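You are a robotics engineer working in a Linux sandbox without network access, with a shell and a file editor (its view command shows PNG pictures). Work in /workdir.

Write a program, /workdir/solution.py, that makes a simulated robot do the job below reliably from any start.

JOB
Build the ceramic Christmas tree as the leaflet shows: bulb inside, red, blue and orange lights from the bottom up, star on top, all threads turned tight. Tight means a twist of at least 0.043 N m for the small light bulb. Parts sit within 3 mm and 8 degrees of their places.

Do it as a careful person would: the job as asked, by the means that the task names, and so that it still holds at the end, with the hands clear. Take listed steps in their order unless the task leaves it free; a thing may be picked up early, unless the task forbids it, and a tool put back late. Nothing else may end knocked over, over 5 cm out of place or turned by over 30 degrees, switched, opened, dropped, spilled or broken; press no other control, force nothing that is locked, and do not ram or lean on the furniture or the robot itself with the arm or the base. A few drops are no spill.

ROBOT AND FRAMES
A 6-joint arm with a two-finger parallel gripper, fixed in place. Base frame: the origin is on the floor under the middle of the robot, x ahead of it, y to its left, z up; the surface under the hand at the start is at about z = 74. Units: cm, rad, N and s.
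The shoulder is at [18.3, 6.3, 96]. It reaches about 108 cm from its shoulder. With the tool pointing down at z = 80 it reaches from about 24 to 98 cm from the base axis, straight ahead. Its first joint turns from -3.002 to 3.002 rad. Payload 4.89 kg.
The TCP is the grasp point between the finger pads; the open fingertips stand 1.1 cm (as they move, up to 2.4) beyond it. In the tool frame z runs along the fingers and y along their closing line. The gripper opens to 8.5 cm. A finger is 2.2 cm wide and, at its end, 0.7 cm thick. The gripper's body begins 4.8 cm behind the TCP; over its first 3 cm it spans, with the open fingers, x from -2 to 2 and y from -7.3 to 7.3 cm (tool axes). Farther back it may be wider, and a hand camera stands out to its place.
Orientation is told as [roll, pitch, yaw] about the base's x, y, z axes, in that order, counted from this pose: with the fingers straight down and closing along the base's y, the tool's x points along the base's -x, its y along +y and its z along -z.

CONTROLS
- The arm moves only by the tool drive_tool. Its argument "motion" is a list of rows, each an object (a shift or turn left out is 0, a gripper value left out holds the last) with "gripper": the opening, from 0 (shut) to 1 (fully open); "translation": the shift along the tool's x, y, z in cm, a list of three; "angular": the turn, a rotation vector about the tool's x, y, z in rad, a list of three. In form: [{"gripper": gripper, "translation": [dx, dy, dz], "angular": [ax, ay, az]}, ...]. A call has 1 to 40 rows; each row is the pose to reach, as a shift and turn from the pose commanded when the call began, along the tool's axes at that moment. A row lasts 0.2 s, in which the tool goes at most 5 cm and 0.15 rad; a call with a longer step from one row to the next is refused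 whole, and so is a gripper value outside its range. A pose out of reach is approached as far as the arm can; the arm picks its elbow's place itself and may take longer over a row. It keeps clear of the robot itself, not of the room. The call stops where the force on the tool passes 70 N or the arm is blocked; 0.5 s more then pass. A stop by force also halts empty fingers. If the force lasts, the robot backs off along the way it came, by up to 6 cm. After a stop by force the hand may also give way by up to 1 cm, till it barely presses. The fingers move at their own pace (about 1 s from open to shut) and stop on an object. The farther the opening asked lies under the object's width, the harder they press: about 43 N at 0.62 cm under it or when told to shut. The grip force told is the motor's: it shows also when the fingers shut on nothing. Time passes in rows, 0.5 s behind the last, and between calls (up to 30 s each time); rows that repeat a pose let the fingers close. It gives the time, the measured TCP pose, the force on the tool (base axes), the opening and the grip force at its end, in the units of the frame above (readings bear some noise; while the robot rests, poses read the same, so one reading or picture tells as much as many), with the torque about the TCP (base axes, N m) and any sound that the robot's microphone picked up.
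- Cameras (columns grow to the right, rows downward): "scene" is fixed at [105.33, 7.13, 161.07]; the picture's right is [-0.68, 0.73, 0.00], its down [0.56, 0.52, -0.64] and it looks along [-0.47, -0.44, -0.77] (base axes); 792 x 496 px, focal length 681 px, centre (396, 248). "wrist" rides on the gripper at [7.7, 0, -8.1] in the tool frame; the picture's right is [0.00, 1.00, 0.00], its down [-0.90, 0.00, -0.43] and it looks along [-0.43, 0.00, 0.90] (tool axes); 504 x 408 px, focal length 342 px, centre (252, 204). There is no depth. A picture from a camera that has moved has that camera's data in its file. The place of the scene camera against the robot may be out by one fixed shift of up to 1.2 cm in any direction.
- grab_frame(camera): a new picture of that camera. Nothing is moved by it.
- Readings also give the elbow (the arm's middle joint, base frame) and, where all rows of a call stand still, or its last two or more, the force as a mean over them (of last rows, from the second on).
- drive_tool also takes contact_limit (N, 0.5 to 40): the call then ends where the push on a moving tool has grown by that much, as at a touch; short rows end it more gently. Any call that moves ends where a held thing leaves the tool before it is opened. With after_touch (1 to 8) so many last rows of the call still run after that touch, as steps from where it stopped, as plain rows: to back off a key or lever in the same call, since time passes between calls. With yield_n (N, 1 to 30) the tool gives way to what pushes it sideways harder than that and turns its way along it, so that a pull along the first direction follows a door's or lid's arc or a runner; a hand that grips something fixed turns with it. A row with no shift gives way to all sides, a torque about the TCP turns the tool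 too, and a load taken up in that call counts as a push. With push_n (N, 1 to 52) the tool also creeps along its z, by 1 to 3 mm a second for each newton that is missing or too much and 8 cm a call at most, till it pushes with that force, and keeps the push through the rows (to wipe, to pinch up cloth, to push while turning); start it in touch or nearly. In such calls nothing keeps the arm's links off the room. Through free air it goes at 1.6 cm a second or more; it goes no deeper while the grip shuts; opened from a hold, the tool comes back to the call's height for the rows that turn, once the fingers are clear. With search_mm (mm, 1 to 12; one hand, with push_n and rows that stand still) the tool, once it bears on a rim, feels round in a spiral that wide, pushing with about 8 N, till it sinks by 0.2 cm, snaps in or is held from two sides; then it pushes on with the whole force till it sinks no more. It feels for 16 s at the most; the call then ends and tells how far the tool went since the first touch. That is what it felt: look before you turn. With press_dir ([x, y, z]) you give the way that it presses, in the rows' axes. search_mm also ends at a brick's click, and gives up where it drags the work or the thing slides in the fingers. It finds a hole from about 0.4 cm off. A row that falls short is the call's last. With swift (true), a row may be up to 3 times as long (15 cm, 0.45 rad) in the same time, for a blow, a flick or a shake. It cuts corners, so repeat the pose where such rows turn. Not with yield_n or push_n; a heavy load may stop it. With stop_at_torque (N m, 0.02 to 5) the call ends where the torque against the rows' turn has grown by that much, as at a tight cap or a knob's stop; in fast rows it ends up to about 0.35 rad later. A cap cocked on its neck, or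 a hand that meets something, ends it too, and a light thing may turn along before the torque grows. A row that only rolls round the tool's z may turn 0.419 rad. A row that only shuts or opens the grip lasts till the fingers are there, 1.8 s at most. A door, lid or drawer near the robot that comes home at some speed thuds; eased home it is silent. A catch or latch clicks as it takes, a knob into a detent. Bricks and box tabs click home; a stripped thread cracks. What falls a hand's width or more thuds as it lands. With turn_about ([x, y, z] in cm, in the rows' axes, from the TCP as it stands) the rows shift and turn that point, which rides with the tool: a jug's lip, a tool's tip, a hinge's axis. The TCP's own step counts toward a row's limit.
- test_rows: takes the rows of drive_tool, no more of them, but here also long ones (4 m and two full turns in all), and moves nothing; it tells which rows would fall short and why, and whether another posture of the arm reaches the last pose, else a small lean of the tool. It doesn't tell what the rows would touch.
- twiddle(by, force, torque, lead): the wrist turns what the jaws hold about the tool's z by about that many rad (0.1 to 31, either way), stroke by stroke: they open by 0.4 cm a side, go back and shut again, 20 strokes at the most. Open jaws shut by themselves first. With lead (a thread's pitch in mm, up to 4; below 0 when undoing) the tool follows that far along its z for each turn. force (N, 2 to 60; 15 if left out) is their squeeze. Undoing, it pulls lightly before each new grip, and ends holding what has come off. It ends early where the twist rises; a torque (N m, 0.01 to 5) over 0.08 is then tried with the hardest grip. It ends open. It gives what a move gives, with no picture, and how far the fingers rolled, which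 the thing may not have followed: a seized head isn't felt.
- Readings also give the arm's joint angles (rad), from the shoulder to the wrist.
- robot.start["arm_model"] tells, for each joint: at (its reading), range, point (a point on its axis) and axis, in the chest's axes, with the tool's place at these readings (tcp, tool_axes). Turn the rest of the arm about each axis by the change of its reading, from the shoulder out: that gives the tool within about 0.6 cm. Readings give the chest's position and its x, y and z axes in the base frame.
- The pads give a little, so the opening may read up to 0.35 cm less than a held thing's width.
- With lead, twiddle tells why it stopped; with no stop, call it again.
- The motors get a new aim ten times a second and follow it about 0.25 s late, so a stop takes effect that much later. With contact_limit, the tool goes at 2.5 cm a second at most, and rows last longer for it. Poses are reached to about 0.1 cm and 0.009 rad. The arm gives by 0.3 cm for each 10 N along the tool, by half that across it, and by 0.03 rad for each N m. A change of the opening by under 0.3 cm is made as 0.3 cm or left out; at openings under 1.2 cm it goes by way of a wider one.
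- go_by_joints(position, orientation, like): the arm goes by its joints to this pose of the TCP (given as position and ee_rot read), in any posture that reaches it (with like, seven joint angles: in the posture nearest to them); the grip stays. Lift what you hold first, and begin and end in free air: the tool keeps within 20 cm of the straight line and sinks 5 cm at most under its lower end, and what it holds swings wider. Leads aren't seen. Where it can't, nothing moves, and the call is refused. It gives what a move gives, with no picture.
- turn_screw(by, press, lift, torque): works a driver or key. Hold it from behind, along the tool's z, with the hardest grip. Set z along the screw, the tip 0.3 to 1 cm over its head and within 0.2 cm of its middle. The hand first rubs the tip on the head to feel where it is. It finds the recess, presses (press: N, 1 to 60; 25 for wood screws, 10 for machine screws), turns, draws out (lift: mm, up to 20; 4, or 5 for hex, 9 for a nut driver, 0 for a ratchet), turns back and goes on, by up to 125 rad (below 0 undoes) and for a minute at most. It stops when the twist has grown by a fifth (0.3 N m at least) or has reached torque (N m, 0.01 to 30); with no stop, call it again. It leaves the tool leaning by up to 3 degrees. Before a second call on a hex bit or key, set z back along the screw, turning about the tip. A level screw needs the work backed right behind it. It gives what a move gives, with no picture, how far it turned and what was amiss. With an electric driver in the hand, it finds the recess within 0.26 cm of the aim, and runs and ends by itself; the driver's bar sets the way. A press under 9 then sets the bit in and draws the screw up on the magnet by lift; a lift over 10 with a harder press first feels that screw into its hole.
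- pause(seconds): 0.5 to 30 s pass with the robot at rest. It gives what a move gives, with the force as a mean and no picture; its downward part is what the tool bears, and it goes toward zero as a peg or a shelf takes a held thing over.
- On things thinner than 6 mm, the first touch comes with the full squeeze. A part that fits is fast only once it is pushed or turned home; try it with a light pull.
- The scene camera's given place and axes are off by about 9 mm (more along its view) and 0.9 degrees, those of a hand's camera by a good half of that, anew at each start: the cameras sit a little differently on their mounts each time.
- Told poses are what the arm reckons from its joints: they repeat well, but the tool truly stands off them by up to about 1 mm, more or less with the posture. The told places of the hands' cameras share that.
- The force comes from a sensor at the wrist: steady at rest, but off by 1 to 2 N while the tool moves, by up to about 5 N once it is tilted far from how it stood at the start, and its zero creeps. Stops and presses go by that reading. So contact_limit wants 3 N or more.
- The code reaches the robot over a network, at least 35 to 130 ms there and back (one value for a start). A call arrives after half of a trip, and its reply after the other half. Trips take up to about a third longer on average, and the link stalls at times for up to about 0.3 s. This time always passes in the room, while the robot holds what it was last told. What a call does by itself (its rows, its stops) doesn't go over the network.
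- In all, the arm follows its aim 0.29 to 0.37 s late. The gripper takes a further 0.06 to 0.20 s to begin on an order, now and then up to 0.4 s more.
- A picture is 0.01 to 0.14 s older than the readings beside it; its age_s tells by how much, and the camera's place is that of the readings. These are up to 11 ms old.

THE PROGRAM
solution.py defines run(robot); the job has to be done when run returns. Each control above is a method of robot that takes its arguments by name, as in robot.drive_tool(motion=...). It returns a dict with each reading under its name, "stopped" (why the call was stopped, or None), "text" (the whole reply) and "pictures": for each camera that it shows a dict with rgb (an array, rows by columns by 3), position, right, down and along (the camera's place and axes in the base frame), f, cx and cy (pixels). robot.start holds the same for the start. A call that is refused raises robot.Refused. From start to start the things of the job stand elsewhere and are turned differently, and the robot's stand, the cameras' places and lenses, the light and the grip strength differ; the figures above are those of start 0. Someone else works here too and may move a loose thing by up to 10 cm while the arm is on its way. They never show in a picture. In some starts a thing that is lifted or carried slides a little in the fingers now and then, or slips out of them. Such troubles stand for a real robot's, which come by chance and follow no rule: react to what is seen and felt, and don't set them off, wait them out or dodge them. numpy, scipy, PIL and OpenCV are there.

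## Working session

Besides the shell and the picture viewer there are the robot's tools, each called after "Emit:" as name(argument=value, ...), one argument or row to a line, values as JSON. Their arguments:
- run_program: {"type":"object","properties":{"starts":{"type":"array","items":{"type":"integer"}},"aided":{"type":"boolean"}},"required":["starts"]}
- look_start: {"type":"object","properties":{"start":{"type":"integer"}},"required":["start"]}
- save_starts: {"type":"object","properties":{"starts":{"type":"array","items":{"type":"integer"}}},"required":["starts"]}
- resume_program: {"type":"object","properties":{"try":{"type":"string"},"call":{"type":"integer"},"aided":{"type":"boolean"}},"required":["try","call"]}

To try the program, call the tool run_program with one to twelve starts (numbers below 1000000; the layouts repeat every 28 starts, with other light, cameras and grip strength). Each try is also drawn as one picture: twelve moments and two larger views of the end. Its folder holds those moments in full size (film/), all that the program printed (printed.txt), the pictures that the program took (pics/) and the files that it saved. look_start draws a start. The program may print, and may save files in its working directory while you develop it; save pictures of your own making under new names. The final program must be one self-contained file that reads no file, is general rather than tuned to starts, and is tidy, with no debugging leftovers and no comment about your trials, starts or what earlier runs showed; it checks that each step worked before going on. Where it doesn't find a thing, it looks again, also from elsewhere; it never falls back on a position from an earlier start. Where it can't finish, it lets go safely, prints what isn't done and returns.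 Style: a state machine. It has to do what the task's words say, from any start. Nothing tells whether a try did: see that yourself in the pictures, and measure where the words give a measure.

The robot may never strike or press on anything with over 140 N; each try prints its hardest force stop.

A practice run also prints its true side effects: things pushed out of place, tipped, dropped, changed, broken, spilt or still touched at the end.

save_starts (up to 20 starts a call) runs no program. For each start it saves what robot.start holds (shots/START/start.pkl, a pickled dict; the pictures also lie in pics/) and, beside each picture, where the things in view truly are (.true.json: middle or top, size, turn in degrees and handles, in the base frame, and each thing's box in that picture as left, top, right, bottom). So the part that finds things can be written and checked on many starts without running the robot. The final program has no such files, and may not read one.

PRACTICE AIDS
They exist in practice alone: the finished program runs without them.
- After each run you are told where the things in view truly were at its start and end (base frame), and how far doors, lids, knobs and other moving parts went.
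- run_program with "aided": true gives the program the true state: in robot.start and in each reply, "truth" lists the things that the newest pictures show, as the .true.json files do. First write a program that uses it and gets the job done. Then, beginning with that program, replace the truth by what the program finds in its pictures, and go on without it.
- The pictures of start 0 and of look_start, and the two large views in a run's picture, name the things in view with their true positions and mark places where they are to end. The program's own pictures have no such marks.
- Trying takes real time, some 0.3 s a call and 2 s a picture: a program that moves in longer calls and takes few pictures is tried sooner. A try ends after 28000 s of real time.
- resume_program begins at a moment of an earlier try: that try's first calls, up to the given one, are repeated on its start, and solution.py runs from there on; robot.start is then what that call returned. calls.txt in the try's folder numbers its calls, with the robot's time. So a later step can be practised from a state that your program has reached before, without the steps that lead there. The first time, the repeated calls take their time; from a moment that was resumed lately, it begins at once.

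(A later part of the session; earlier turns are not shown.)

Emit:
run_program(
  starts=[1,6,10,18,13,14],
  aided=true,
)

```text
start 1: the program ran to its end; ended at 1319 s after 577 calls; force stops 0; side effects: none; picture: runs/022_start1/film.png
truly, at the start (base frame, cm): ceramic tree foot middle [64.9, -60.7, 76.8], turned -173.0 degrees; ceramic tree middle [89.8, -62.8, 83.9], turned -72.0 degrees; red peg light middle [61.0, -40.0, 75.9], turned 145.0 degrees; red peg light middle [63.9, -72.9, 75.9], turned 39.0 degrees; red peg light middle [44.5, -66.8, 75.9], turned 138.0 degrees; red peg light middle [51.7, -50.7, 75.9], turned 157.0 degrees; blue peg light middle [53.4, -43.4, 75.9], turned -40.0 degrees; blue peg light middle [66.7, -47.3, 75.9], turned 162.0 degrees; blue peg light middle [49.5, -66.4, 75.9], turned -131.0 degrees; blue peg light middle [53.0, -60.8, 75.9], turned 65.0 degrees; orange peg light middle [57.7, -46.5, 75.9], turned 10.0 degrees; orange peg light middle [57.7, -49.9, 75.9], turned -41.0 degrees; orange peg light middle [61.9, -47.8, 75.9], turned -153.0 degrees; orange peg light middle [46.4, -62.1, 75.9], turned -112.0 degrees; tree star middle [46.2, -75.2, 78.1], turned 154.0 degrees; small light bulb middle [58.9, -73.8, 75.1], turned 134.0 degrees
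truly, at the end (base frame, cm): ceramic tree foot middle [56.7, -58.4, 76.8], turned -174.0 degrees; ceramic tree middle [56.8, -58.5, 87.5], turned -121.0 degrees; red peg light middle [52.5, -65.8, 81.9], turned -109.0 degrees; red peg light middle [61.0, -51.4, 81.9], turned -70.0 degrees; red peg light middle [49.6, -54.3, 81.9], turned 175.0 degrees; red peg light middle [64.0, -62.8, 81.9], turned 0.0 degrees; blue peg light middle [57.7, -52.3, 86.9], turned -81.0 degrees; blue peg light middle [50.5, -57.7, 86.9], turned -138.0 degrees; blue peg light middle [55.9, -64.8, 86.9], turned 18.0 degrees; blue peg light middle [63.0, -59.4, 86.9], turned -54.0 degrees; orange peg light middle [55.7, -54.2, 91.5], turned -8.0 degrees; orange peg light middle [61.0, -57.4, 91.5], turned -159.0 degrees; orange peg light middle [52.5, -59.6, 91.5], turned -60.0 degrees; orange peg light middle [57.9, -62.8, 91.5], turned 61.0 degrees; tree star middle [56.7, -58.5, 99.6], turned 148.0 degrees; star holder middle [46.2, -75.2, 75.0], turned 154.0 degrees
[577] The tree is built.
cpu 127 calls 577

start 6: the program ran to its end; ended at 1035 s after 455 calls; force stops 0; side effects: none; picture: runs/022_start6/film.png
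truly, at the start (base frame, cm): ceramic tree foot middle [67.8, -45.6, 76.8], turned 34.0 degrees; ceramic tree middle [98.8, -50.7, 83.9], turned 74.0 degrees; red peg light middle [48.2, -75.6, 75.9], turned -52.0 degrees; red peg light middle [23.9, -59.2, 75.9], turned 159.0 degrees; red peg light middle [76.4, -60.6, 75.9], turned 140.0 degrees; blue peg light middle [27.7, -58.8, 75.9], turned 99.0 degrees; blue peg light middle [52.3, -83.3, 75.9], turned 139.0 degrees; orange peg light middle [25.1, -43.2, 75.9], turned -32.0 degrees; orange peg light middle [38.2, -43.4, 75.9], turned 157.0 degrees; orange peg light middle [53.5, -68.1, 75.9], turned 87.0 degrees; orange peg light middle [65.0, -65.2, 75.9], turned -18.0 degrees; tree star middle [47.7, -67.0, 78.1], turned 179.0 degrees; small light bulb middle [34.6, -73.4, 75.1], turned 24.0 degrees
truly, at the end (base frame, cm): ceramic tree middle [69.8, -44.1, 87.5], turned 75.0 degrees; red peg light middle [72.0, -36.1, 81.9], turned -90.0 degrees; red peg light middle [77.8, -46.3, 81.9], turned 167.0 degrees; blue peg light middle [70.6, -50.3, 86.9], turned -86.0 degrees; blue peg light middle [69.0, -37.9, 86.9], turned -126.0 degrees; blue peg light middle [76.0, -43.3, 86.9], turned 170.0 degrees; blue peg light middle [63.5, -44.9, 86.9], turned -169.0 degrees; orange peg light middle [73.6, -41.9, 91.5], turned -104.0 degrees; orange peg light middle [67.6, -40.3, 91.5], turned 165.0 degrees; orange peg light middle [66.0, -46.2, 91.5], turned 139.0 degrees; orange peg light middle [71.9, -48.0, 91.5], turned 158.0 degrees; tree star middle [69.8, -44.1, 99.6], turned 164.0 degrees
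[455] The tree is built.
cpu 90 calls 455

start 10: the program ran to its end; ended at 1138 s after 524 calls; force stops 0; side effects: none; picture: runs/022_start10/film.png
truly, at the start (base frame, cm): ceramic tree foot middle [64.4, -59.1, 76.8], turned -86.0 degrees; ceramic tree middle [88.1, -56.3, 83.9], turned -3.0 degrees; red peg light middle [20.4, -38.3, 75.9], turned -147.0 degrees; red peg light middle [19.1, -57.3, 75.9], turned -27.0 degrees; red peg light middle [25.4, -78.6, 75.9], turned 34.0 degrees; red peg light middle [53.2, -52.6, 75.9], turned 122.0 degrees; blue peg light middle [42.1, -54.3, 76.7], turned 127.0 degrees; blue peg light middle [41.5, -90.4, 75.9], turned -140.0 degrees; blue peg light middle [15.2, -51.5, 75.9], turned -134.0 degrees; blue peg light middle [49.5, -53.8, 75.9], turned 17.0 degrees; orange peg light middle [17.2, -63.1, 75.9], turned -100.0 degrees; orange peg light middle [59.4, -45.4, 75.9], turned 93.0 degrees; orange peg light middle [20.9, -62.1, 75.9], turned -39.0 degrees; orange peg light middle [51.9, -45.8, 75.9], turned -96.0 degrees; tree star middle [38.9, -68.6, 78.1], turned -155.0 degrees; small light bulb middle [29.3, -84.4, 75.1], turned 80.0 degrees
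truly, at the end (base frame, cm): ceramic tree foot middle [61.2, -55.0, 76.8], turned -86.0 degrees; ceramic tree middle [61.2, -54.9, 87.5], turned -31.0 degrees; red peg light middle [56.9, -62.1, 81.9], turned 41.0 degrees; red peg light middle [65.5, -47.8, 81.9], turned -57.0 degrees; red peg light middle [54.0, -50.7, 81.9], turned 94.0 degrees; red peg light middle [68.3, -59.2, 81.9], turned -59.0 degrees; blue peg light middle [60.3, -61.2, 86.9], turned 8.0 degrees; blue peg light middle [55.0, -54.0, 86.9], turned -81.0 degrees; blue peg light middle [62.1, -48.7, 86.9], turned -130.0 degrees; blue peg light middle [67.4, -55.8, 86.9], turned -170.0 degrees; orange peg light middle [65.5, -53.8, 91.5], turned -175.0 degrees; orange peg light middle [62.3, -59.2, 91.5], turned -92.0 degrees; orange peg light middle [60.1, -50.7, 91.5], turned -25.0 degrees; orange peg light middle [57.0, -56.0, 91.5], turned -25.0 degrees; tree star middle [61.2, -54.9, 99.6], turned -31.0 degrees; tree leaflet middle [71.5, -89.6, 87.3], turned -177.0 degrees
[524] The tree is built.
cpu 102 calls 524

start 18: the program ran to its end; ended at 451 s after 210 calls; force stops 0; side effects: none; picture: runs/022_start18/film.png
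truly, at the start (base frame, cm): ceramic tree foot middle [70.5, -51.7, 76.8], turned 177.0 degrees; ceramic tree middle [92.6, -53.9, 83.9], turned 88.0 degrees; red peg light middle [38.0, -68.6, 75.9], turned 71.0 degrees; red peg light middle [61.6, -38.3, 75.9], turned -25.0 degrees; red peg light middle [50.3, -69.3, 75.9], turned 109.0 degrees; red peg light middle [69.1, -61.8, 75.9], turned -155.0 degrees; blue peg light middle [39.9, -76.9, 75.9], turned 156.0 degrees; blue peg light middle [60.9, -34.5, 75.9], turned 102.0 degrees; blue peg light middle [71.3, -71.4, 75.9], turned 56.0 degrees; blue peg light middle [55.8, -35.6, 75.9], turned -96.0 degrees; orange peg light middle [41.7, -70.6, 75.9], turned 154.0 degrees; orange peg light middle [60.4, -65.6, 75.9], turned 172.0 degrees; orange peg light middle [58.7, -43.9, 75.9], turned 55.0 degrees; orange peg light middle [50.3, -32.4, 75.9], turned 111.0 degrees; tree star middle [45.0, -63.1, 78.1], turned 171.0 degrees; small light bulb middle [26.7, -48.9, 75.1], turned -83.0 degrees
truly, at the end (base frame, cm): ceramic tree foot middle [64.3, -51.0, 76.8], turned 177.0 degrees; ceramic tree middle [92.6, -53.9, 83.9], turned 88.0 degrees; red peg light middle [38.0, -68.6, 75.9], turned 71.0 degrees; red peg light middle [61.6, -38.3, 75.9], turned -25.0 degrees; red peg light middle [50.3, -69.3, 75.9], turned 109.0 degrees; red peg light middle [69.1, -61.8, 75.9], turned -155.0 degrees; blue peg light middle [39.9, -76.9, 75.9], turned 156.0 degrees; blue peg light middle [60.9, -34.5, 75.9], turned 102.0 degrees; blue peg light middle [71.3, -71.4, 75.9], turned 56.0 degrees; blue peg light middle [55.8, -35.6, 75.9], turned -96.0 degrees; orange peg light middle [41.7, -70.6, 75.9],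 turned 154.0 degrees; orange peg light middle [60.4, -65.6, 75.9], turned 172.0 degrees; orange peg light middle [34.7, -43.4, 76.7], turned 32.0 degrees; orange peg light middle [50.3, -32.4, 75.9], turned 111.0 degrees; tree star middle [45.0, -63.1, 78.1], turned 171.0 degrees; small light bulb middle [26.7, -48.9, 75.1], turned -83.0 degrees
[93] insert_bulb: the hand does not get at the bulb
[127] insert_bulb: the hand does not get at the bulb
[169] insert_bulb: the hand does not get at the bulb
[209] insert_bulb: the hand does not get at the bulb
[210] Not done: bulb screwed tight, tree on its foot, red light (place 1), red light (place 2), 
cpu 63 calls 210

start 13: the program ran to its end; ended at 1354 s after 609 calls; force stops 0; side effects: none; picture: runs/022_start13/film.png
truly, at the start (base frame, cm): ceramic tree foot middle [61.1, -55.9, 76.8], turned -57.0 degrees; ceramic tree middle [87.3, -50.9, 83.9], turned 55.0 degrees; red peg light middle [39.5, -61.0, 75.9], turned -91.0 degrees; red peg light middle [15.9, -41.8, 75.9], turned 164.0 degrees; red peg light middle [61.2, -43.1, 75.9], turned -69.0 degrees; red peg light middle [46.8, -40.7, 75.9], turned 178.0 degrees; blue peg light middle [50.8, -39.6, 75.9], turned 38.0 degrees; blue peg light middle [39.1, -80.6, 75.9], turned -77.0 degrees; blue peg light middle [46.1, -54.5, 75.9], turned -157.0 degrees; blue peg light middle [43.3, -34.3, 75.9], turned -144.0 degrees; orange peg light middle [16.8, -49.3, 75.9], turned -134.0 degrees; orange peg light middle [38.7, -33.1, 75.9], turned -130.0 degrees; orange peg light middle [47.2, -44.4, 75.9], turned 21.0 degrees; orange peg light middle [42.8, -60.1, 75.9], turned 173.0 degrees; tree star middle [44.0, -74.7,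 78.1], turned 174.0 degrees; small light bulb middle [20.8, -33.7, 75.1], turned 152.0 degrees
truly, at the end (base frame, cm): ceramic tree foot middle [58.2, -56.0, 76.8], turned -62.0 degrees; ceramic tree middle [58.2, -56.1, 87.5], turned 60.0 degrees; red peg light middle [62.4, -48.8, 81.9], turned -165.0 degrees; red peg light middle [65.4, -60.2, 81.9], turned 40.0 degrees; red peg light middle [51.0, -51.9, 81.9], turned -54.0 degrees; red peg light middle [54.0, -63.3, 81.9], turned -66.0 degrees; blue peg light middle [57.4, -62.4, 86.9], turned 178.0 degrees; blue peg light middle [59.1, -49.8, 86.9], turned -94.0 degrees; blue peg light middle [51.9, -55.3, 86.9], turned -131.0 degrees; blue peg light middle [64.5, -56.8, 86.9], turned 85.0 degrees; orange peg light middle [53.9, -57.2, 91.5], turned -29.0 degrees; orange peg light middle [62.4, -54.9, 91.5], turned 133.0 degrees; orange peg light middle [57.0, -51.8, 91.5], turned 3.0 degrees; orange peg light middle [59.4, -60.3, 91.5], turned -14.0 degrees; tree star middle [58.2, -56.0, 99.6], turned 150.0 degrees; tree leaflet middle [77.1, -82.3, 87.3], turned -173.0 degrees
[235] place_tree: the tree does not go into its place
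[609] The tree is built.
cpu 112 calls 609

start 14: the program ran to its end; ended at 1086 s after 480 calls; force stops 0; side effects: none; picture: runs/022_start14/film.png
truly, at the start (base frame, cm): ceramic tree foot middle [68.5, -49.7, 76.8], turned -108.0 degrees; ceramic tree middle [92.7, -47.5, 83.9], turned -149.0 degrees; red peg light middle [41.9, -26.7, 75.9], turned 3.0 degrees; red peg light middle [72.1, -36.4, 75.9], turned 84.0 degrees; red peg light middle [25.3, -31.2, 75.9], turned -115.0 degrees; red peg light middle [56.6, -36.4, 75.9], turned -21.0 degrees; blue peg light middle [43.7, -32.1, 75.9], turned 75.0 degrees; blue peg light middle [56.6, -46.8, 75.9], turned -118.0 degrees; blue peg light middle [30.0, -35.1, 75.9], turned 18.0 degrees; blue peg light middle [61.4, -34.0, 75.9], turned -1.0 degrees; orange peg light middle [39.3, -33.2, 75.9], turned -153.0 degrees; orange peg light middle [34.1, -29.8, 75.9], turned -27.0 degrees; orange peg light middle [23.0, -36.6, 75.9], turned 47.0 degrees; orange peg light middle [55.7, -53.6, 75.9], turned -175.0 degrees; tree star middle [49.6, -56.0, 78.1], turned 166.0 degrees; small light bulb middle [22.1, -52.7, 75.1], turned 128.0 degrees
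truly, at the end (base frame, cm): ceramic tree foot middle [68.7, -45.0, 76.8], turned -119.0 degrees; ceramic tree middle [68.6, -45.1, 87.5], turned 166.0 degrees; red peg light middle [60.5, -43.1, 81.9], turned 39.0 degrees; red peg light middle [76.6, -47.2, 81.9], turned -83.0 degrees; red peg light middle [70.6, -37.1, 81.9], turned -80.0 degrees; blue peg light middle [62.3, -46.1, 86.9], turned 139.0 degrees; blue peg light middle [67.7, -38.9, 86.9], turned -179.0 degrees; blue peg light middle [74.8, -44.2, 86.9], turned -76.0 degrees; blue peg light middle [69.5, -51.4, 86.9], turned 137.0 degrees; orange peg light middle [66.3, -41.3, 91.5], turned -157.0 degrees; orange peg light middle [64.7, -47.4, 91.5], turned 71.0 degrees; orange peg light middle [72.3, -42.9, 91.5], turned -2.0 degrees; orange peg light middle [70.8, -48.9, 91.5], turned -56.0 degrees; tree star middle [68.5, -45.1, 99.6], turned 166.0 degrees
[480] The tree is built.
cpu 97 calls 480
```

```bash
cd /workdir && cp -r src tmp/src_022 && cat src/h_skills.py src/f_world.py
```

```text
# ---------------------------------------------------------------------------------------------
# Handling parts
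# ---------------------------------------------------------------------------------------------

TIGHT = 0.065       # N m, half as much again as the bulb needs
THREAD_PITCH = 2.5  # mm
MISSES = np.vstack([np.zeros((2, 3)), ring(0.17, 0.0, 4), ring(0.36, 0.0, 7)])  # aims, in turn


class Hand:
    """Takes parts, carries them and puts them down or in."""

    def __init__(self, arm, world):
        self.arm, self.world = arm, world
        self.hold = None
        self.taken_from = None      # the pose that the part in the fingers had
        self.taken_so = None        # and how it sat in them at first

    @property
    def part(self):
        """The pose of the part in the fingers."""
        return self.arm.pose @ self.arm.load.pose

    def still_holds(self):
        load = self.arm.load
        return load is not None and abs(self.arm.opening - load.kind.width) < 0.28

    def place_exactly(self, goal):
        """The arm stops up to a millimetre off, so go on till it is nearer."""
        self.arm.move(goal, 1.0)
        for _ in range(5):
            error = goal.p - self.arm.pose.p
            if norm(error * [1.0, 1.0, 0.4]) < 0.06:
                break
            self.arm.shift(0.7 * error)

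    def pick(self, thing, hold):
        arm, world, kind = self.arm, self.world, thing.kind
        way = way_to_pick(thing, hold, world.obstacles([thing] + [world.bulb] * (kind is FOOT)))
        if way is None:
            raise Setback(f"the hand does not get at the {kind.name}")
        arm.travel(way.hover, world.obstacles(), hold.opening)
        if kind is not TREE:
            thing.pose = way.place
        hand = way.hand.shifted(self.last_look(thing))
        self.place_exactly(hand.shifted(way.exit * 0.75))
        if arm.move(hand, 0.45, touch=5.0):
            if norm(arm.pose.p - hand.p) > 0.45:
                raise Setback(f"the fingers met something on the way to the {kind.name}")
            arm.shift(0.12 * UP)
        arm.grip(kind.squeeze)
        held = arm.pose.inverse() @ thing.pose
        held.p[1] -= (held @ (hold.grip_at * UP))[1]
        arm.load, self.hold = Thing(kind, held), hold
        self.taken_from, self.taken_so = thing.pose, held
        if not self.still_holds():
            arm.load = None
            raise Setback(f"the fingers did not close on the {kind.name}")
        world.remove(thing)
        if kind in SMALL_KINDS and not thing.lies:
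            arm.shift(1.3 * thing.pose.axis, 0.5)
        arm.move(Pose(hand.p + way.exit, arm.aim), 1.0)
        if not self.still_holds():
            raise Setback(f"the {kind.name} did not come along")

    def last_look(self, thing):
        """See that a part is still there just before the grasp; returns how far off it is."""
        picture, kind = self.arm.picture(), thing.kind
        if not picture.shows(thing.grip_point, 12):
            return np.zeros(3)
        pose, share = fit_shape(kind.outline, thing.pose, [picture],
                                (0.15, 0.15, 0.02, 0.02, 0.02, 1e-3), 8.0, Pose(thing.grip_point))
        shift = pose @ (kind.grip_at * UP) - thing.grip_point
        if share < 0.35 or norm(shift) > 0.5:
            raise Setback(f"the {kind.name} is not where it was")
        thing.pose = thing.pose.shifted(shift)
        return shift

    def look_at_load(self):
        """See whether the part still sits in the fingers as it was taken; returns the picture."""
        arm, load = self.arm, self.arm.load
        if not self.still_holds():
            raise Setback(f"the {load.kind.name} has left the fingers")
        picture = arm.picture()
        if load.kind in SMALL_KINDS:
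            load.pose = arm.pose.inverse() @ measure_held(
                load.kind, arm.pose @ self.taken_so, self.part, arm.pose, picture)
        return picture

    def press(self, height, force, pace=0.15):
        """Lower the part straight down to where it should bear; False if nothing bears it."""
        arm, reached = self.arm, np.inf
        while arm.shift((height - 0.55 - self.part.p[2]) * UP, pace, touch=force):
            if self.part.p[2] > reached - 0.08 or self.part.p[2] < height + 0.15:
                return True
            reached = self.part.p[2]
            arm.shift(0.25 * UP, 0.25)
        return False

    def hover_over(self, hole):
        """Bring the part upright over a hole; returns the way in and where the mouth is seen."""
        arm, world, kind = self.arm, self.world, self.arm.load.kind
        obstacles = world.obstacles()
        below = world.obstacles([world.foot, world.bulb]) if kind is TREE else obstacles
        for _ in range(4):
            way = way_to_hole(hole, self.hold, arm.load.pose, below)
            if way is None:
                raise Setback(f"the hand does not get at the place for the {kind.name}")
            arm.travel(way.hover, obstacles)
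            mouth = find_hole(self.look_at_load(), hole)
            if self.part.tilt < 0.06 and norm(self.part.p - way.place.p - way.exit) < 0.5:
                return way, mouth
        raise Setback(f"the {kind.name} does not keep still in the fingers")

    def insert(self, hole):
        """Put the part into a hole, feeling round for it if need be, and let go."""
        arm, kind = self.arm, self.arm.load.kind
        for miss in MISSES:
            way, mouth = self.hover_over(hole)
            depth = self.hold.depth(arm.load.pose, hole)
            over = Pose(arm.pose.p + mouth + miss + 0.6 * UP - self.part.p, arm.aim)
            if kind is TREE and arm.move(over, 0.45, touch=kind.weight):
                arm.move(way.hover, 1.0)
                raise Setback("the tree met something on its way down")
            self.place_exactly(over)
            borne = self.press(mouth[2] - depth, kind.weight + 1.5 if kind.weight else 4.0)
            sunk = mouth[2] - self.part.p[2]
            log('insert', kind.name, 'lean', self.hold.lean, 'miss', miss[:2], 'sunk %.2f/%.2f' % (sunk, depth), 'now', (self.part.p - mouth)[:2], 'tilt %.2f' % self.part.tilt, 'F', arm.force)
            if borne and sunk > (0.25 if kind is BULB else depth - 0.35):
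                return self.let_go(min(hole.rise, 5.0) * UP)
            arm.shift((way.hover.p[2] - arm.pose.p[2]) * UP, 0.6)
            if not borne:
                break
        raise Setback(f"the {kind.name} does not go into its place")

    def set_down(self, places):
        """Put the part down so that it has one of these poses."""
        arm, kind, obstacles = self.arm, self.arm.load.kind, self.world.obstacles()
        way = best_way(places, self.hold, arm.load.pose, obstacles, 5.0)
        if way is None:
            raise Setback(f"the hand does not get at the place for the {kind.name}")
        arm.travel(way.hover, obstacles)
        force, height = kind.weight + 1.5 if kind.weight else 4.0, way.place.p[2]
        if not arm.shift((height + 0.9 - self.part.p[2]) * UP, 0.45, touch=force):
            self.press(height, force)
        log('set_down', kind.name, self.part.p - way.place.p, 'tilt %.2f' % self.part.tilt, 'F', arm.force)
        if self.part.p[2] > height + 1.5:
            arm.move(way.hover, 1.0)
            raise Setback(f"the {kind.name} met something on its way down")
        return self.let_go(5.0 * UP)

    def let_go(self, exit):
        """Open the fingers and draw them off the part, which is returned as it was left."""
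        arm = self.arm
        thing = Thing(arm.load.kind, self.part)
        arm.grip(self.hold.opening)
        arm.load = None
        top = Pose(arm.pose.p + exit, arm.aim)
        goals = [top.shifted(-step * top.axis * [1.0, 1.0, 0.0]) for step in np.arange(0, 6, 0.5)]
        arm.move(goals[np.argmax(Posture(goals).spare > 0.1)], 1.0)
        return thing

    def screw_in(self, bulb):
        """Turn the bulb in its socket till the twist rises; returns how far it was turned."""
        arm, world = self.arm, self.world
        hold = Hold(BULB, 0.0)
        hand = Pose(bulb.grip_point + hold.contact[2] * UP,
                    hand_axes(bearing(bulb.pose.p - ARM_BASE)))
        arm.travel(hand.shifted(5.0 * UP), world.obstacles(), 4.0)
        if not shows_colour(bulb, [arm.picture()]):
            raise Setback("the bulb is not in its socket")
        self.place_exactly(hand.shifted(3.5 * UP))
        if arm.move(hand, 0.45, touch=5.0):
            raise Setback("the fingers met something on the way to the bulb")
        rolled, tight = 0.0, False
        while rolled < 45.0 and not tight:
            reply = arm.note(arm.robot.twiddle(by=6.0, force=15.0, torque=TIGHT, lead=THREAD_PITCH))
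            rolled += abs(reply["fingers rolled"])
            tight = "twist" in (reply["stopped"] or "")
            log('twiddle', reply["fingers rolled"], reply["stopped"], arm.pose.p - hand.p, reply["ft_torque"])
            if reply["stopped"] and not tight:
                break
        arm.grip(4.0)
        arm.move(Pose(hand.p + 5.0 * UP, arm.aim), 1.0)
        if not tight:
            raise Setback("the bulb does not get tight")
        return rolled


# ---------------------------------------------------------------------------------------------
# What stands where
# ---------------------------------------------------------------------------------------------

TABLE_HEIGHT = 74.0     # a first guess; it is measured on the board
TALLEST = 30.0          # nothing on the table is taller
REACH = 110.0
TOP = len(SOCKETS)      # the star's place, numbered after the sockets


def seat(tree, place):
    """The kind of part that belongs at a numbered place on the tree, and its pose there."""
    if place == TOP:
        return Thing(STAR, tree @ Pose((TREE_HEIGHT - STAR.stem) * UP))
    colour, socket = SOCKETS[place]
    return Thing(LIGHTS[colour], tree @ Pose(socket - LIGHTS[colour].stem * UP))


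class World:
    """What is known of the table and the things on it."""

    def __init__(self):
        self.table = TABLE_HEIGHT
        self.corners = None     # of the table top
        self.stand = (ARM_BASE + ring(25.0, 0.0))[:, :2]    # round the room that the robot takes
        self.fence = None
        self.leaflet = self.board = self.foot = self.tree = None
        self.blocks = []
        self.loose = []         # lights, bulb and star that are not built in
        self.bulb = None        # the bulb, once it is in its socket
        self.bulb_tight = False
        self.fitted = set()     # the places on the tree that have their part

    @property
    def tree_on_foot(self):
        return self.tree is not None and self.tree.pose.p[2] > self.table + SEAT_HEIGHT / 2

    def things(self):
        things = [self.leaflet, self.board, self.foot, self.tree, self.bulb]
        if self.tree is not None:
            things += [seat(self.tree.pose, place) for place in self.fitted]
        return [thing for thing in things + self.blocks + self.loose if thing is not None]

    def remove(self, thing):
        self.loose = [other for other in self.loose if other is not thing]
        self.foot, self.tree, self.bulb = (None if other is thing else other
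                                           for other in (self.foot, self.tree, self.bulb))

    def put(self, thing):
        if thing.kind is FOOT:
            self.foot = thing
        elif thing.kind is TREE:
            self.tree = thing
        else:
            self.loose.append(thing)

    def obstacles(self, without=(), extra=()):
        things = [thing for thing in self.things() if thing not in without] + list(extra)
        return Obstacles(np.vstack([thing.surface for thing in things]), self.table, self.fence)

    def headroom(self):
        """Obstacles for as long as the places of the things are not known."""
        return Obstacles(ARM_BASE[None], self.table + TALLEST - 2.5, self.fence)

    def on_table(self, points, margin=0.0):
        return depth_within(self.corners, points) > margin

    def free_spots(self, radius, without=()):
        """Points of the table top that have this much free room round them."""
        spots = np.stack(np.meshgrid(*map(np.arange, self.corners.min(0), self.corners.max(0),
                                          (1.5, 1.5)), [self.table]), -1).reshape(-1, 3)
        taken = np.vstack([thing.surface for thing in self.things() if thing not in without])
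        free = cKDTree(taken[:, :2]).query(spots[:, :2])[0] > radius
        return spots[free & self.on_table(spots, radius + 1.0)]

    def trace_table(self, pictures):
        everywhere = ARM_BASE[:2] + 1.25 * REACH * np.array([[-0.5, -1.0], [1.0, 1.0]])
        corners = Chart(pictures, self.table, everywhere).outline()
        if corners is None or len(corners) < 3:
            raise Setback("the table is not in view")
        self.corners = corners
        self.draw_fence()

    def draw_fence(self):
        """Walls may stand anywhere but over the table and between its front and the robot."""
        hull = ConvexHull(self.corners)
        lengths = norm(np.diff(self.corners[hull.simplices], axis=1))[:, 0]
        front = hull.equations[np.argmax(lengths * (hull.equations @ [*ARM_BASE[:2], 1.0] > 0))]
        edge = self.corners[self.corners @ front[:2] + front[2] > -10.0]
        self.fence = Fence(self.corners, np.vstack([edge, self.stand]))

    def settled(self, kind, pose):
        """A measured pose, put right by the fact that the part stands or lies on something."""
        spot = pose @ (kind.spot * UP)
        if pose.tilt < 0.3 and pose.p[2] < self.table + 0.45:
            return upright((spot[0], spot[1], self.table), pose.yaw)
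        if pose.tilt < 0.2 and abs(pose.p[2] + kind.stem - self.table - WOOD_HEIGHT) < 0.3:
            return upright((spot[0], spot[1], self.table + WOOD_HEIGHT - kind.stem), pose.yaw)
        if kind is not STAR and pose.tilt > 1.2 and spot[2] < self.table + kind.width:
            flat = pose.turned(swing(pose.axis, pose.axis * [1.0, 1.0, kind is not BULB]), spot)
            return flat.shifted((self.table + kind.width / 2 - spot[2]) * UP)
        return pose

    def find_loose(self, pictures, kinds=SMALL_KINDS):
        """The small parts that two or more of the pictures show on or just over the table."""
        found, sheet = [], cKDTree(self.leaflet.pose @ LEAFLET_FACE)
        for kind in kinds:
            for place, views in triangulate(kind, pictures, self.table, self.table + 7.0):
                if (not self.on_table(place) or sheet.query(place)[0] < 0.9
                        or any(norm(place - other.spot) < 1.1 for other in found)):
                    continue
                pose, share = measure_small(kind, place, views, self.table)
                if share > (0.65 if kind in LIGHTS.values() else 0.55):
                    found.append(Thing(kind, self.settled(kind, pose)))
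        return found


def in_frame(pose, points):
    """Which points the hand camera shows well from this tool pose, with the fingers open."""
    local = (pose @ WRIST_CAMERA).inverse() @ points
    across, down = np.abs(local[:, 0]) / local[:, 2], local[:, 1] / local[:, 2]
    return ((local[:, 2] > 0) & (norm(local) < 66.0) & (across < 0.68) & (down > -0.54)
            & ((down < 0.12) | ((across < 0.28) & (down < 0.5))))


def look_at(target, distance, heading, lean):
    """The tool pose from which the hand camera has the target just above the fingers."""
    camera = Pose(R=hand_axes(heading, lean)) @ WRIST_CAMERA
    return Pose(target - camera @ (distance * unit([0.0, -0.1, 1.0])), hand_axes(heading, lean))


class Scout:
    """Takes the pictures from which the world is known."""

    def __init__(self, arm, world):
        self.arm, self.world = arm, world
        self.chance = np.random.default_rng(1)      # so that each new look is from elsewhere
        self.calibrated = False

    def leave_start(self):
        """Trace the table from afar, and draw the arm in from wherever a wall may be."""
        arm, world = self.arm, self.world
        scene = arm.scene_picture()
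        arm.scene_camera.balance([scene])
        world.trace_table([scene])
        arm.move(self.place_above(arm.aim), 2.5)
        parts = np.vstack([arm.pose.p, Posture([arm.pose]).links[0]])
        world.stand = np.vstack([world.stand, *(parts[:, None] + ring(8.0, 0.0, 8))[..., :2]])
        world.draw_fence()

    def place_above(self, axes):
        """A pose over everything on the table, drawn in as far as reach and walls ask for."""
        here, inward = self.arm.pose.p, -level(Posture([self.arm.pose]).pan[0])
        top = np.r_[here[:2], max(here[2], self.world.table + TALLEST + 5.0)]
        goals = [Pose(top + step * inward, axes)
                 for step in np.arange(0.0, max(apart(here, ARM_BASE) - 32.0, 1.0), 2.0)]
        gaps = self.world.headroom().gaps(goals, FULL_OPENING)
        return goals[np.argmax(np.minimum(gaps, 1.5) + np.minimum(Posture(goals).spare, 1.0))]

    def rise(self):
        """Go up to above everything on the table."""
        arm, world = self.arm, self.world
        if arm.pose.p[2] > world.table + TALLEST + 4.5:
            return
        goal = self.place_above(hand_axes(bearing(arm.pose.p - ARM_BASE)))
        if world.board is None or find_path(arm.pose, goal, world.obstacles(), arm.opening) is None:
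            arm.move(self.place_above(arm.aim), 0.5, touch=10.0)
        else:
            arm.travel(goal, world.obstacles())

    def sweep(self):
        """Pictures from above that show each part of the table from several sides."""
        arm, world = self.arm, self.world
        scene, pictures, poses = arm.scene_picture(), [], []
        for _ in range(14):
            low, high = world.corners.min(0), world.corners.max(0)
            spots = np.c_[self.chance.uniform(low, high, (900, 2)), np.full(900, world.table)]
            spots = spots[world.on_table(spots, -4.0) & (apart(spots, ARM_BASE) < REACH)]
            options = [Pose(spot + (TALLEST + self.chance.uniform(4.0, 11.0)) * UP, hand_axes(
                bearing(spot - ARM_BASE) + self.chance.uniform(-2.0, 2.0),
                self.chance.uniform(-0.4, 0.3))) for spot in spots]
            spots[::4, 2] += TREE_HEIGHT
            counts = sum((in_frame(pose, spots) for pose in poses), np.zeros(len(spots), int))
            worth = np.interp(counts, [0, 1, 2, 3], [1.0, 1.0, 0.5, 0.0]) / len(spots)
            obstacles, here = world.headroom(), station(arm.pose)
            options = [pose for pose, gap in zip(options, obstacles.gaps(options, FULL_OPENING))
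                       if gap > 2.9 and all(apart((pose @ WRIST_CAMERA).p, picture.pose.p) > 14.0
                                            for picture in pictures)]
            gains = [worth @ in_frame(pose, spots) for pose in options]
            if not options or max(gains) < 0.035:
                break
            pose = max(zip(options, gains), key=lambda option: option[1] * (
                1.0 - 0.003 * effort(station(option[0]), here)))[0]
            if not arm.try_travel(pose, obstacles, FULL_OPENING):
                continue
            poses.append(pose)
            pictures.append(arm.picture())
            if not self.calibrated:
                arm.camera.balance(pictures)
                world.trace_table([scene] + pictures)
        return scene, pictures

    def circle(self, target, distance, count, radius=1.5, variety=0.6, obstacles=None):
        """Pictures of a thing of this radius from sides that are `variety` rad apart."""
        arm, obstacles = self.arm, obstacles or self.world.obstacles()
        ranges = self.chance.uniform(1.0, 1.9, 700)
        options = [look_at(target, distance * factor, self.chance.uniform(-np.pi, np.pi),
                           self.chance.uniform(-0.45, 0.6)) for factor in ranges]
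        eyes = np.array([(pose @ WRIST_CAMERA).p for pose in options])
        usable = obstacles.gaps(options, FULL_OPENING, raised=2.5) > 2.0
        usable[usable] = obstacles.in_sight(eyes[usable], target, radius)
        options = [pose for pose, good in zip(options, usable) if good]
        if len(options) < count:
            raise Setback("no place to look from")
        stations, sights = np.array([station(pose) for pose in options]), eyes[usable] - target
        drawback = 0.4 * ranges[usable]
        drawback += np.maximum(angle_between(sights, UP) - 0.75, 0.0)
        novelty, chosen = np.full(len(options), variety), []
        for _ in range(count):
            last = stations[chosen[-1]] if chosen else station(arm.pose)
            chosen.append(np.argmax(novelty - drawback - 0.003 * effort(stations, last)))
            turn = np.abs(stations[:, 3] - stations[chosen[-1], 3]) if count > 4 else 0.0
            novelty = np.minimum(novelty, angle_between(sights, sights[chosen[-1]]) + 0.25 * turn)
        pictures = []
        while chosen:
            chosen.sort(key=lambda index: -effort(stations[index], station(arm.pose)))
            if arm.try_travel(options[chosen.pop()], obstacles, FULL_OPENING):
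                pictures.append(arm.picture())
        if len(pictures) < max(count - 1, 2):
            raise Setback("no free way to a place to look from")
        return pictures

    def survey(self):
        """Find everything anew."""
        world = self.world
        if world.corners is None:
            self.leave_start()
        self.rise()
        scene, pictures = self.sweep()
        rough = self.find(TREE, Chart([scene] + pictures, world.table, world.corners), [0.0])
        pictures += self.circle(rough.pose.p + 10.0 * UP, 32.0, 2, obstacles=world.headroom())
        self.find_large(Chart(pictures, world.table, world.corners))
        if not self.calibrated:
            pictures += self.calibrate()
        for thing in [world.leaflet] + world.blocks:
            thing.pose = measure_flat(thing, pictures, 1.5 * ON_TABLE, 9.0)[0]
        world.board.pose = measure_board(world.board.pose, pictures)[0]
        world.loose = world.find_loose(pictures)
        if world.tree_on_foot:
            world.loose = [thing for thing in world.loose if thing.kind is not BULB]
            self.inspect_tree()
        else:
            world.fitted = set()
            self.inspect_foot()

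    @staticmethod
    def find(kind, chart, yaws, avoid=()):
        pose, score = chart.search(kind, yaws, avoid)
        if score < (0.3 if kind in (TREE, LEAFLET) else 0.5):
            raise Setback(f"the {kind.name} is not to be seen")
        return Thing(kind, pose)

    def find_large(self, chart):
        world = self.world
        rough = self.find(TREE, chart, [0.0]).pose.p
        views = [picture for picture in chart.pictures if picture.shows(rough + 8.0 * UP)]
        heights = [world.table] + [world.table + SEAT_HEIGHT] * world.bulb_tight
        pose, count = measure_tree(rough, heights, views)
        if count < 7:
            raise Setback("the tree is not to be seen standing")
        world.tree = Thing(TREE, pose)
        world.leaflet = self.find(LEAFLET, chart, np.arange(0.0, 2 * np.pi, 0.04))
        if not world.tree_on_foot:
            world.foot = self.find(FOOT, chart, [0.0])
        elif apart(world.foot.pose.p, pose.p) > 3.5:
            world.foot.pose = upright((*pose.p[:2], world.table))
        board = self.find(BOARD, chart, np.arange(0.0, np.pi, 0.06))
        world.board, world.blocks = board, []
        avoid = [(board.pose @ [x, 0.0, 0.0], 9.0) for x in (-2.0, 2.0)]
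        for _ in range(2):
            pose, score = chart.search(BLOCK, np.arange(0.0, np.pi / 2, 0.13), avoid)
            world.blocks += [Thing(BLOCK, pose)] * int(score > 0.5)
            avoid.append((pose.p, 5.5))

    def calibrate(self):
        """Learn how the hand camera sits, and the height of the table, from the board."""
        world, camera = self.world, self.arm.camera
        unknown = [Thing(STAR, block.pose.shifted(0.8 * UP)) for block in world.blocks]
        pictures = self.circle(world.board.pose @ (WOOD_HEIGHT * UP), 22.0, 7, variety=1.5,
                               obstacles=world.obstacles(extra=unknown))
        pose, self.calibrated = calibrate(camera, world.board.pose, pictures)
        if not self.calibrated:
            camera.mount = Pose()
            raise Setback("the holes of the board do not fit the pictures")
        for thing in [world.leaflet, world.foot] + world.blocks:
            thing.pose.p[2] = pose.p[2]
        world.board.pose, world.table = pose, pose.p[2]
        return pictures

    def inspect(self, thing):
        """Measure a loose part, and its neighbours, from near by; False if it has moved."""
        world, before = self.world, thing.spot
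        others = [other for other in world.loose + [world.bulb] if other not in (None, thing)]
        fresh = [seen for seen in world.find_loose(self.circle(before, 17.0, 2, 3.2, 0.55))
                 if not any(other.kind is seen.kind and norm(other.spot - seen.spot) < 1.2
                            for other in others)]
        same = min((seen for seen in fresh if seen.kind is thing.kind), default=None,
                   key=lambda seen: norm(seen.spot - before))
        if same is None:
            raise Setback(f"the {thing.kind.name} is not where it was")
        thing.pose = same.pose
        world.loose += [seen for seen in fresh if seen is not same and seen.kind is not BULB]
        return norm(thing.spot - before) < 1.0

    def inspect_foot(self):
        """Measure the foot, and see whether the bulb is in its socket."""
        world = self.world
        pictures = self.circle(world.foot.pose @ (SOCKET_HEIGHT * UP), 20.0, 3, radius=5.5)
        for reach in (14.0, 5.0):
            world.foot.pose, share = measure_flat(world.foot, pictures, reach=reach)
        if share < 0.5:
            raise Setback("the foot is not where it was")
        if socket_is_empty(world.foot.pose, pictures):
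            world.bulb, world.bulb_tight = None, False
        else:
            depth = THREAD_LENGTH if world.bulb_tight else BULB.stem
            world.bulb = Thing(BULB, world.foot.pose @ Pose((SOCKET_HEIGHT - depth) * UP))
            world.loose = [thing for thing in world.loose if thing.kind is not BULB]

    def inspect_tree(self):
        """Measure the tree, and see which of its places have their part."""
        world = self.world
        known = world.tree.pose
        pictures = self.circle(known @ (12.0 * UP), 27.0, 4 if world.tree_on_foot else 2,
                               radius=19.0, variety=0.9)
        pose, count = measure_tree(known.p, [known.p[2]], pictures, 1.5)
        if count < 3 * len(pictures):
            raise Setback("the tree is not where it was")
        quarters = np.round(wrap(known.yaw - pose.yaw) / (np.pi / 2))
        world.tree.pose = pose @ upright((0.0, 0.0, 0.0), quarters * np.pi / 2)
        if world.tree_on_foot:
            bare = Obstacles(world.tree.surface, world.table, world.fence)
            for place in range(TOP + 1):
                part = seat(world.tree.pose, place)
                views = [picture for picture in pictures if picture.shows(part.spot, 20)
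                         and bare.in_sight(picture.pose.p, part.spot, 0.7)[0]]
                if views and shows_colour(part, views):
                    world.fitted.add(place)
                elif views:
                    world.fitted.discard(place)
```

```bash
cd /workdir && ls tmp/ && cat src/g_plan.py
```

```text
a.png
b.png
cal12.npy
m0.png
m12.png
m18.png
m24.png
m6.png
sets
src_020
src_022
# ---------------------------------------------------------------------------------------------
# Choosing how to hold a part and where to put the hand
# ---------------------------------------------------------------------------------------------

SPINS = np.arange(32) * np.pi / 16
FRONT_LEANS = (0.12, 0.25, 0.4, 0.6)
LEANS = {"light": (0.4, 0.6, 0.8, 1.0), "star": (0.0, 0.2, 0.4, 0.6, 0.8),
         "tree": (0.0, 0.2, 0.4, 0.6, 0.8, 0.95, 1.1, 1.2), "foot": (0.0, 0.15, 0.3, 0.45, 0.6),
         "bulb": (0.0, 0.3, 0.6), "lying": (0.7, 0.85, 1.0, 1.15)}
SHIFTING_LEANS = (0.7, 1.0, 1.3, 1.57, 1.9, 2.3, -1.15, -1.57, -1.9, -2.3)  # of a part that stays lying


class Hold:
    """A way to hold a part. `lean` is the angle between its axis and the hand's.

    The part sits so far out on the pads that they reach no lower than it has room for. A light
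    may instead be held at the pads' `front` edge, which keeps the fingers off the branches, and
    a part that lies in a tight spot in one `corner` of them (-1 or 1).
    """

    def __init__(self, kind, lean, lying=False, front=False, corner=0):
        self.kind, self.lean, self.lying = kind, lean, lying
        self.opening = kind.width + (2.0 if kind is TREE else 0.6 if corner else 1.0)
        slant, room = lean, kind.room
        if lying:
            slant, room = lean - np.copysign(np.pi / 2, lean), kind.width / 2 - 0.16
        inset = min(1.0, room / (1.1 * abs(np.sin(slant)) + np.cos(slant)))
        across = 1.1 * (1 - inset) * np.sign(slant)
        if front:
            across, inset = 0.5 * lean - 0.5, 0.55
        if corner:
            across, inset = 0.75 * corner, min(room, 0.55)
        self.contact = np.array([across, 0.0, fingertip(kind.width) - inset])
        self.grip_at = kind.grip_at + 0.15 * lying
        self.pose = Pose(self.contact) @ Pose(self.grip_at * UP, hand_axes(0.0, lean)).inverse()

    def depth(self, held, hole):
        """How deep the part can go into a hole before the pads are near its rim."""
        tip = fingertip(self.kind.width)
        edge = held.inverse() @ line([-1.1, 0.0, tip], [1.1, 0.0, tip], 0.1)
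        return np.min(edge[norm(edge[:, :2]) < hole.rim, 2] - 0.2, initial=self.kind.stem)

    def spins(self, pose):
        """The poses that this part has to the hand, all of which look the same."""
        if self.lying:
            angles = [bearing(-np.sign(self.lean) * UP @ pose.R)]
        else:
            angles = (0.0, np.pi) if self.kind is STAR else SPINS
        return [pose @ upright((0.0, 0.0, 0.0), angle) for angle in angles]


class Hole:
    """Where a part goes in."""

    def __init__(self, mouth, radius=None, colour=None, rim=3.0, yaws=SPINS, rise=3.4):
        self.mouth = mouth
        self.radius = radius    # if it shows as a dark dot
        self.colour = colour    # of what is round it, if it is known by that
        self.rim = rim          # how far out the pads have to stay above the mouth
        self.yaws = yaws        # how the part may be turned in it
        self.rise = rise        # from how far above its place the part goes straight down


class Way:
    """A hand pose with a free, straight way between it and `hand` shifted by `exit`."""

    def __init__(self, place, hand, exit, worth):
        self.place, self.hand, self.exit, self.worth = place, hand, exit, worth

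    @property
    def hover(self):
        return self.hand.shifted(self.exit)


def best_way(places, hold, held, obstacles, rise, slanted=False):
    """The roomiest way for the hand with the part, `held` so, at one of these poses; or None."""
    ways = [Way(place, place @ held.inverse(), rise * UP, 0.0) for place in places]
    if slanted:
        ways += [Way(way.place, way.hand, rise * (UP - 0.8 * way.hand.axis * [1, 1, 0]), -0.05)
                 for way in ways]
    gaps, load = np.full(len(ways), 0.9), Thing(hold.kind, held)
    for share in (0.0, 1.0, 0.15, 0.3, 0.5, 0.75):
        poses = [way.hand.shifted(share * way.exit) for way in ways]
        found = obstacles.gaps(poses, hold.opening, load if share * rise > 2.2 else None)
        gaps = np.minimum(gaps, found + (0.3 if share == 0.0 else 0.0))
        keep = (found > 0.14) & (Posture(poses).spare > 0.4)
        ways, gaps = [way for way, good in zip(ways, keep) if good], gaps[keep]
        if not ways:
            return None
    posture = Posture([way.hover for way in ways])
    for way, worth in zip(ways, gaps + 0.05 * np.minimum(posture.spare, 5.0)
                          - 0.04 * np.abs(posture.roll)):
        way.worth += worth
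    return max(ways, key=lambda way: way.worth)


def way_to_pick(thing, hold, obstacles):
    return best_way(hold.spins(thing.pose), hold, hold.pose, obstacles, 5.5, slanted=True)


def way_to_hole(hole, hold, held, obstacles):
    """The best way to put the part upright into a hole."""
    places = [upright(hole.mouth - hold.depth(held, hole) * UP, yaw) for yaw in hole.yaws]
    return best_way(places, hold, held, obstacles, hole.rise)


def holds_for(thing):
    """The holds with which a part can be taken as it is and then stood upright."""
    name = "lying" if thing.lies else thing.kind.name.split()[-1]
    holds = [Hold(thing.kind, lean, front=True) for lean in FRONT_LEANS if name == "light"]
    return holds + [Hold(thing.kind, lean, thing.lies) for lean in LEANS[name]]


def shifting_holds(kind):
    """The holds with which a lying part can be taken and laid down elsewhere."""
    return ([Hold(kind, lean, True) for lean in SHIFTING_LEANS]
            + [Hold(kind, lean, True, corner=corner) for lean in (1.57, -1.57) for corner in (-1, 1)])


def lean_worth(hold):
    """A moderate lean lets the camera see the end of a light and keeps the pads well on it."""
    best = np.copysign(0.8, hold.lean) if hold.lying else 0.3 if hold.kind in LIGHTS.values() else 0.0
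    return -0.45 * abs(hold.lean - best)


def best_hold(holds, *way_finders):
    """The hold for which all these functions find the best ways, with its worth; or None."""
    best = None
    for hold in holds:
        worths = []
        for find in way_finders:
            way = find(hold)
            if way is None:
                break
            worths.append(way.worth)
        else:
            worth = min(worths) + 0.2 * np.mean(worths) + lean_worth(hold)
            if best is None or worth > best[1]:
                best = hold, worth
    return best


def easy_to_take(thing, obstacles):
    """Whether the hand has ample room to take a part so that it can be stood upright."""
    way = way_to_pick(thing, holds_for(thing)[1], obstacles)
    return way is not None and way.worth > 0.5 and abs(Posture([way.hand]).roll[0]) < 2.0


def collar_of(foot, yaws=SPINS):
    """The collar on the foot, which the tree goes over."""
    return Hole(foot @ ((SEAT_HEIGHT + TREE.stem) * UP), yaws=yaws, rise=8.0)


def hole_of(tree, place):
    """The hole at a numbered place of the tree. The star stands in line with two red lights."""
    if place == TOP:
        return Hole(tree @ (TREE_HEIGHT * UP), yaws=tree.yaw + np.arange(4) * np.pi / 2)
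    mouth = tree @ SOCKETS[place][1]
    return Hole(mouth, SOCKET_RADIUS, rim=0.5,
                yaws=bearing(tree.p - mouth) + np.linspace(-0.3, 0.3, 7))


class Planner:
    """Judges places and orders before the arm is sent there."""

    CLEARING = 11.6     # loose parts this near the tree's axis are in its way

    def __init__(self, world):
        self.world = world

    def fixed(self, *extra):
        """Obstacles as they will be once the parts have been taken from where they are."""
        world = self.world
        lights = [thing for thing in world.loose if thing.kind is not STAR]
        return world.obstacles(lights + [world.foot, world.tree, world.bulb], extra)

    def tree_worth(self, pose):
        """How well the hand gets at the worst place of a tree that stands so; None if not."""
        tree, worst = Thing(TREE, pose), np.inf
        places = sorted(range(TOP + 1), key=lambda place: -apart(seat(pose, place).spot, ARM_BASE))
        obstacles = self.fixed(tree)
        for place in places:
            found = best_hold(holds_for(seat(pose, place))[:4], lambda hold: way_to_hole(
                hole_of(pose, place), hold, hold.pose, obstacles))
            if found is None:
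                return None
            worst = min(worst, found[1])
        return worst

    def tree_yaws(self, site):
        """Yaws (within a quarter turn) at which a tree on this site can be finished, best first."""
        yaws = np.arange(6) * np.pi / 12
        worths = [self.tree_worth(upright(site + SEAT_HEIGHT * UP, yaw)) for yaw in yaws]
        return sorted(((worth, yaw) for worth, yaw in zip(worths, yaws) if worth is not None),
                      reverse=True)

    def can_screw(self, site):
        """Whether the upright hand can turn freely over a bulb in a foot on this site."""
        world = self.world
        outward = bearing(site - ARM_BASE)
        hands = [Pose(site + height * UP, hand_axes(outward + turn))
                 for height in (8.5, 14.0) for turn in np.linspace(-2.4, 2.4, 13)]
        obstacles = world.obstacles([world.foot, world.bulb])
        return obstacles.gaps(hands, 4.0).min() > 0.6 and Posture(hands).spare.min() > 1.0

    def in_the_way(self, site):
        return [thing for thing in self.world.loose if thing.kind in LIGHTS.values()
                and apart(thing.spot, site) < self.CLEARING]

    def choose_site(self):
        """Where the tree is to be built: where the foot stands, unless that is out of reach."""
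        world = self.world
        here = world.foot.pose.p
        lights = [thing for thing in world.loose if thing.kind in LIGHTS.values()]
        spots = world.free_spots(FOOT_RADIUS + 2.0, lights + [world.foot, world.bulb])
        tall = np.vstack([thing.surface for thing in world.things() if thing.kind in (STAR, TREE)])
        spots = spots[cKDTree(tall[:, :2]).query(spots[:, :2])[0] > TREE_RADIUS + 3.0]
        spots = spots[(apart(spots, ARM_BASE) < 84.0) & (apart(spots, here) > 2.5)]
        costs = apart(spots, here) + [3.0 * len(self.in_the_way(spot)) for spot in spots]
        tried = []
        for site in [here, *spots[np.argsort(costs)]]:
            if len(tried) > 40 or any(apart(site, other) < 2.5 for other in tried):
                continue
            tried.append(site)
            if self.can_screw(site):
                yaws = self.tree_yaws(site)
                if len(yaws) >= 2 and yaws[0][0] > 0.6:
                    return site.copy()
        raise Setback("there is no place at which the hand gets at all sides of the tree")

    def resting_spots(self, kind, near, site):
        """Free spots to put a part down on, the handiest first."""
        world = self.world
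        spots = world.free_spots(11.0 if kind.weight else 4.5)
        if site is not None and kind is not FOOT:
            spots = spots[apart(spots, site) > (21.0 if kind is TREE else 15.0)]
        costs = (np.abs(apart(spots, ARM_BASE) - 60.0) + 0.3 * apart(spots, near)
                 + 2.0 * np.maximum(24.0 - world.fence.depth(spots), 0.0)
                 + 2.0 * np.maximum(9.0 - depth_within(world.corners, spots), 0.0))
        return spots[np.argsort(costs)][:90:3]

    def free_board_holes(self):
        world = self.world
        return [Hole(mouth, BOARD_HOLE_RADIUS) for mouth in world.board.pose @ BOARD_HOLES
                if all(apart(mouth, thing.spot) > 2.5 for thing in world.loose)]

    def next_light(self, colour):
        """(light, hold, place) for the next light of a colour; hold and place may be None."""
        world = self.world
        lights = [thing for thing in world.loose if thing.kind is LIGHTS[colour]]
        places = [place for place, socket in enumerate(SOCKETS)
                  if socket[0] == colour and place not in world.fitted]
        if len(lights) < len(places):
            raise Setback(f"a {colour} light is not to be seen")
        holds, everything = holds_for(seat(world.tree.pose, places[0])), world.obstacles()
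        to_socket = {place: {hold: way_to_hole(hole_of(world.tree.pose, place), hold, hold.pose,
                                               everything) for hold in holds} for place in places}
        table = {}
        for light in lights:
            around = world.obstacles([light])
            to_light = {hold: None if light.lies else way_to_pick(light, hold, around)
                        for hold in holds}
            for place in places:
                table[light, place] = best_hold(holds, to_light.get, to_socket[place].get)
        order = max(itertools.permutations(lights, len(places)), key=lambda order: sum(
            -5.0 if table[pair] is None else table[pair][1] for pair in zip(order, places)))
        pairs = [pair for pair in zip(order, places) if table[pair] is not None]
        if not pairs:
            return order[0], None, None
        light, place = max(pairs, key=lambda pair: table[pair][1])
        return light, table[light, place][0], place
```

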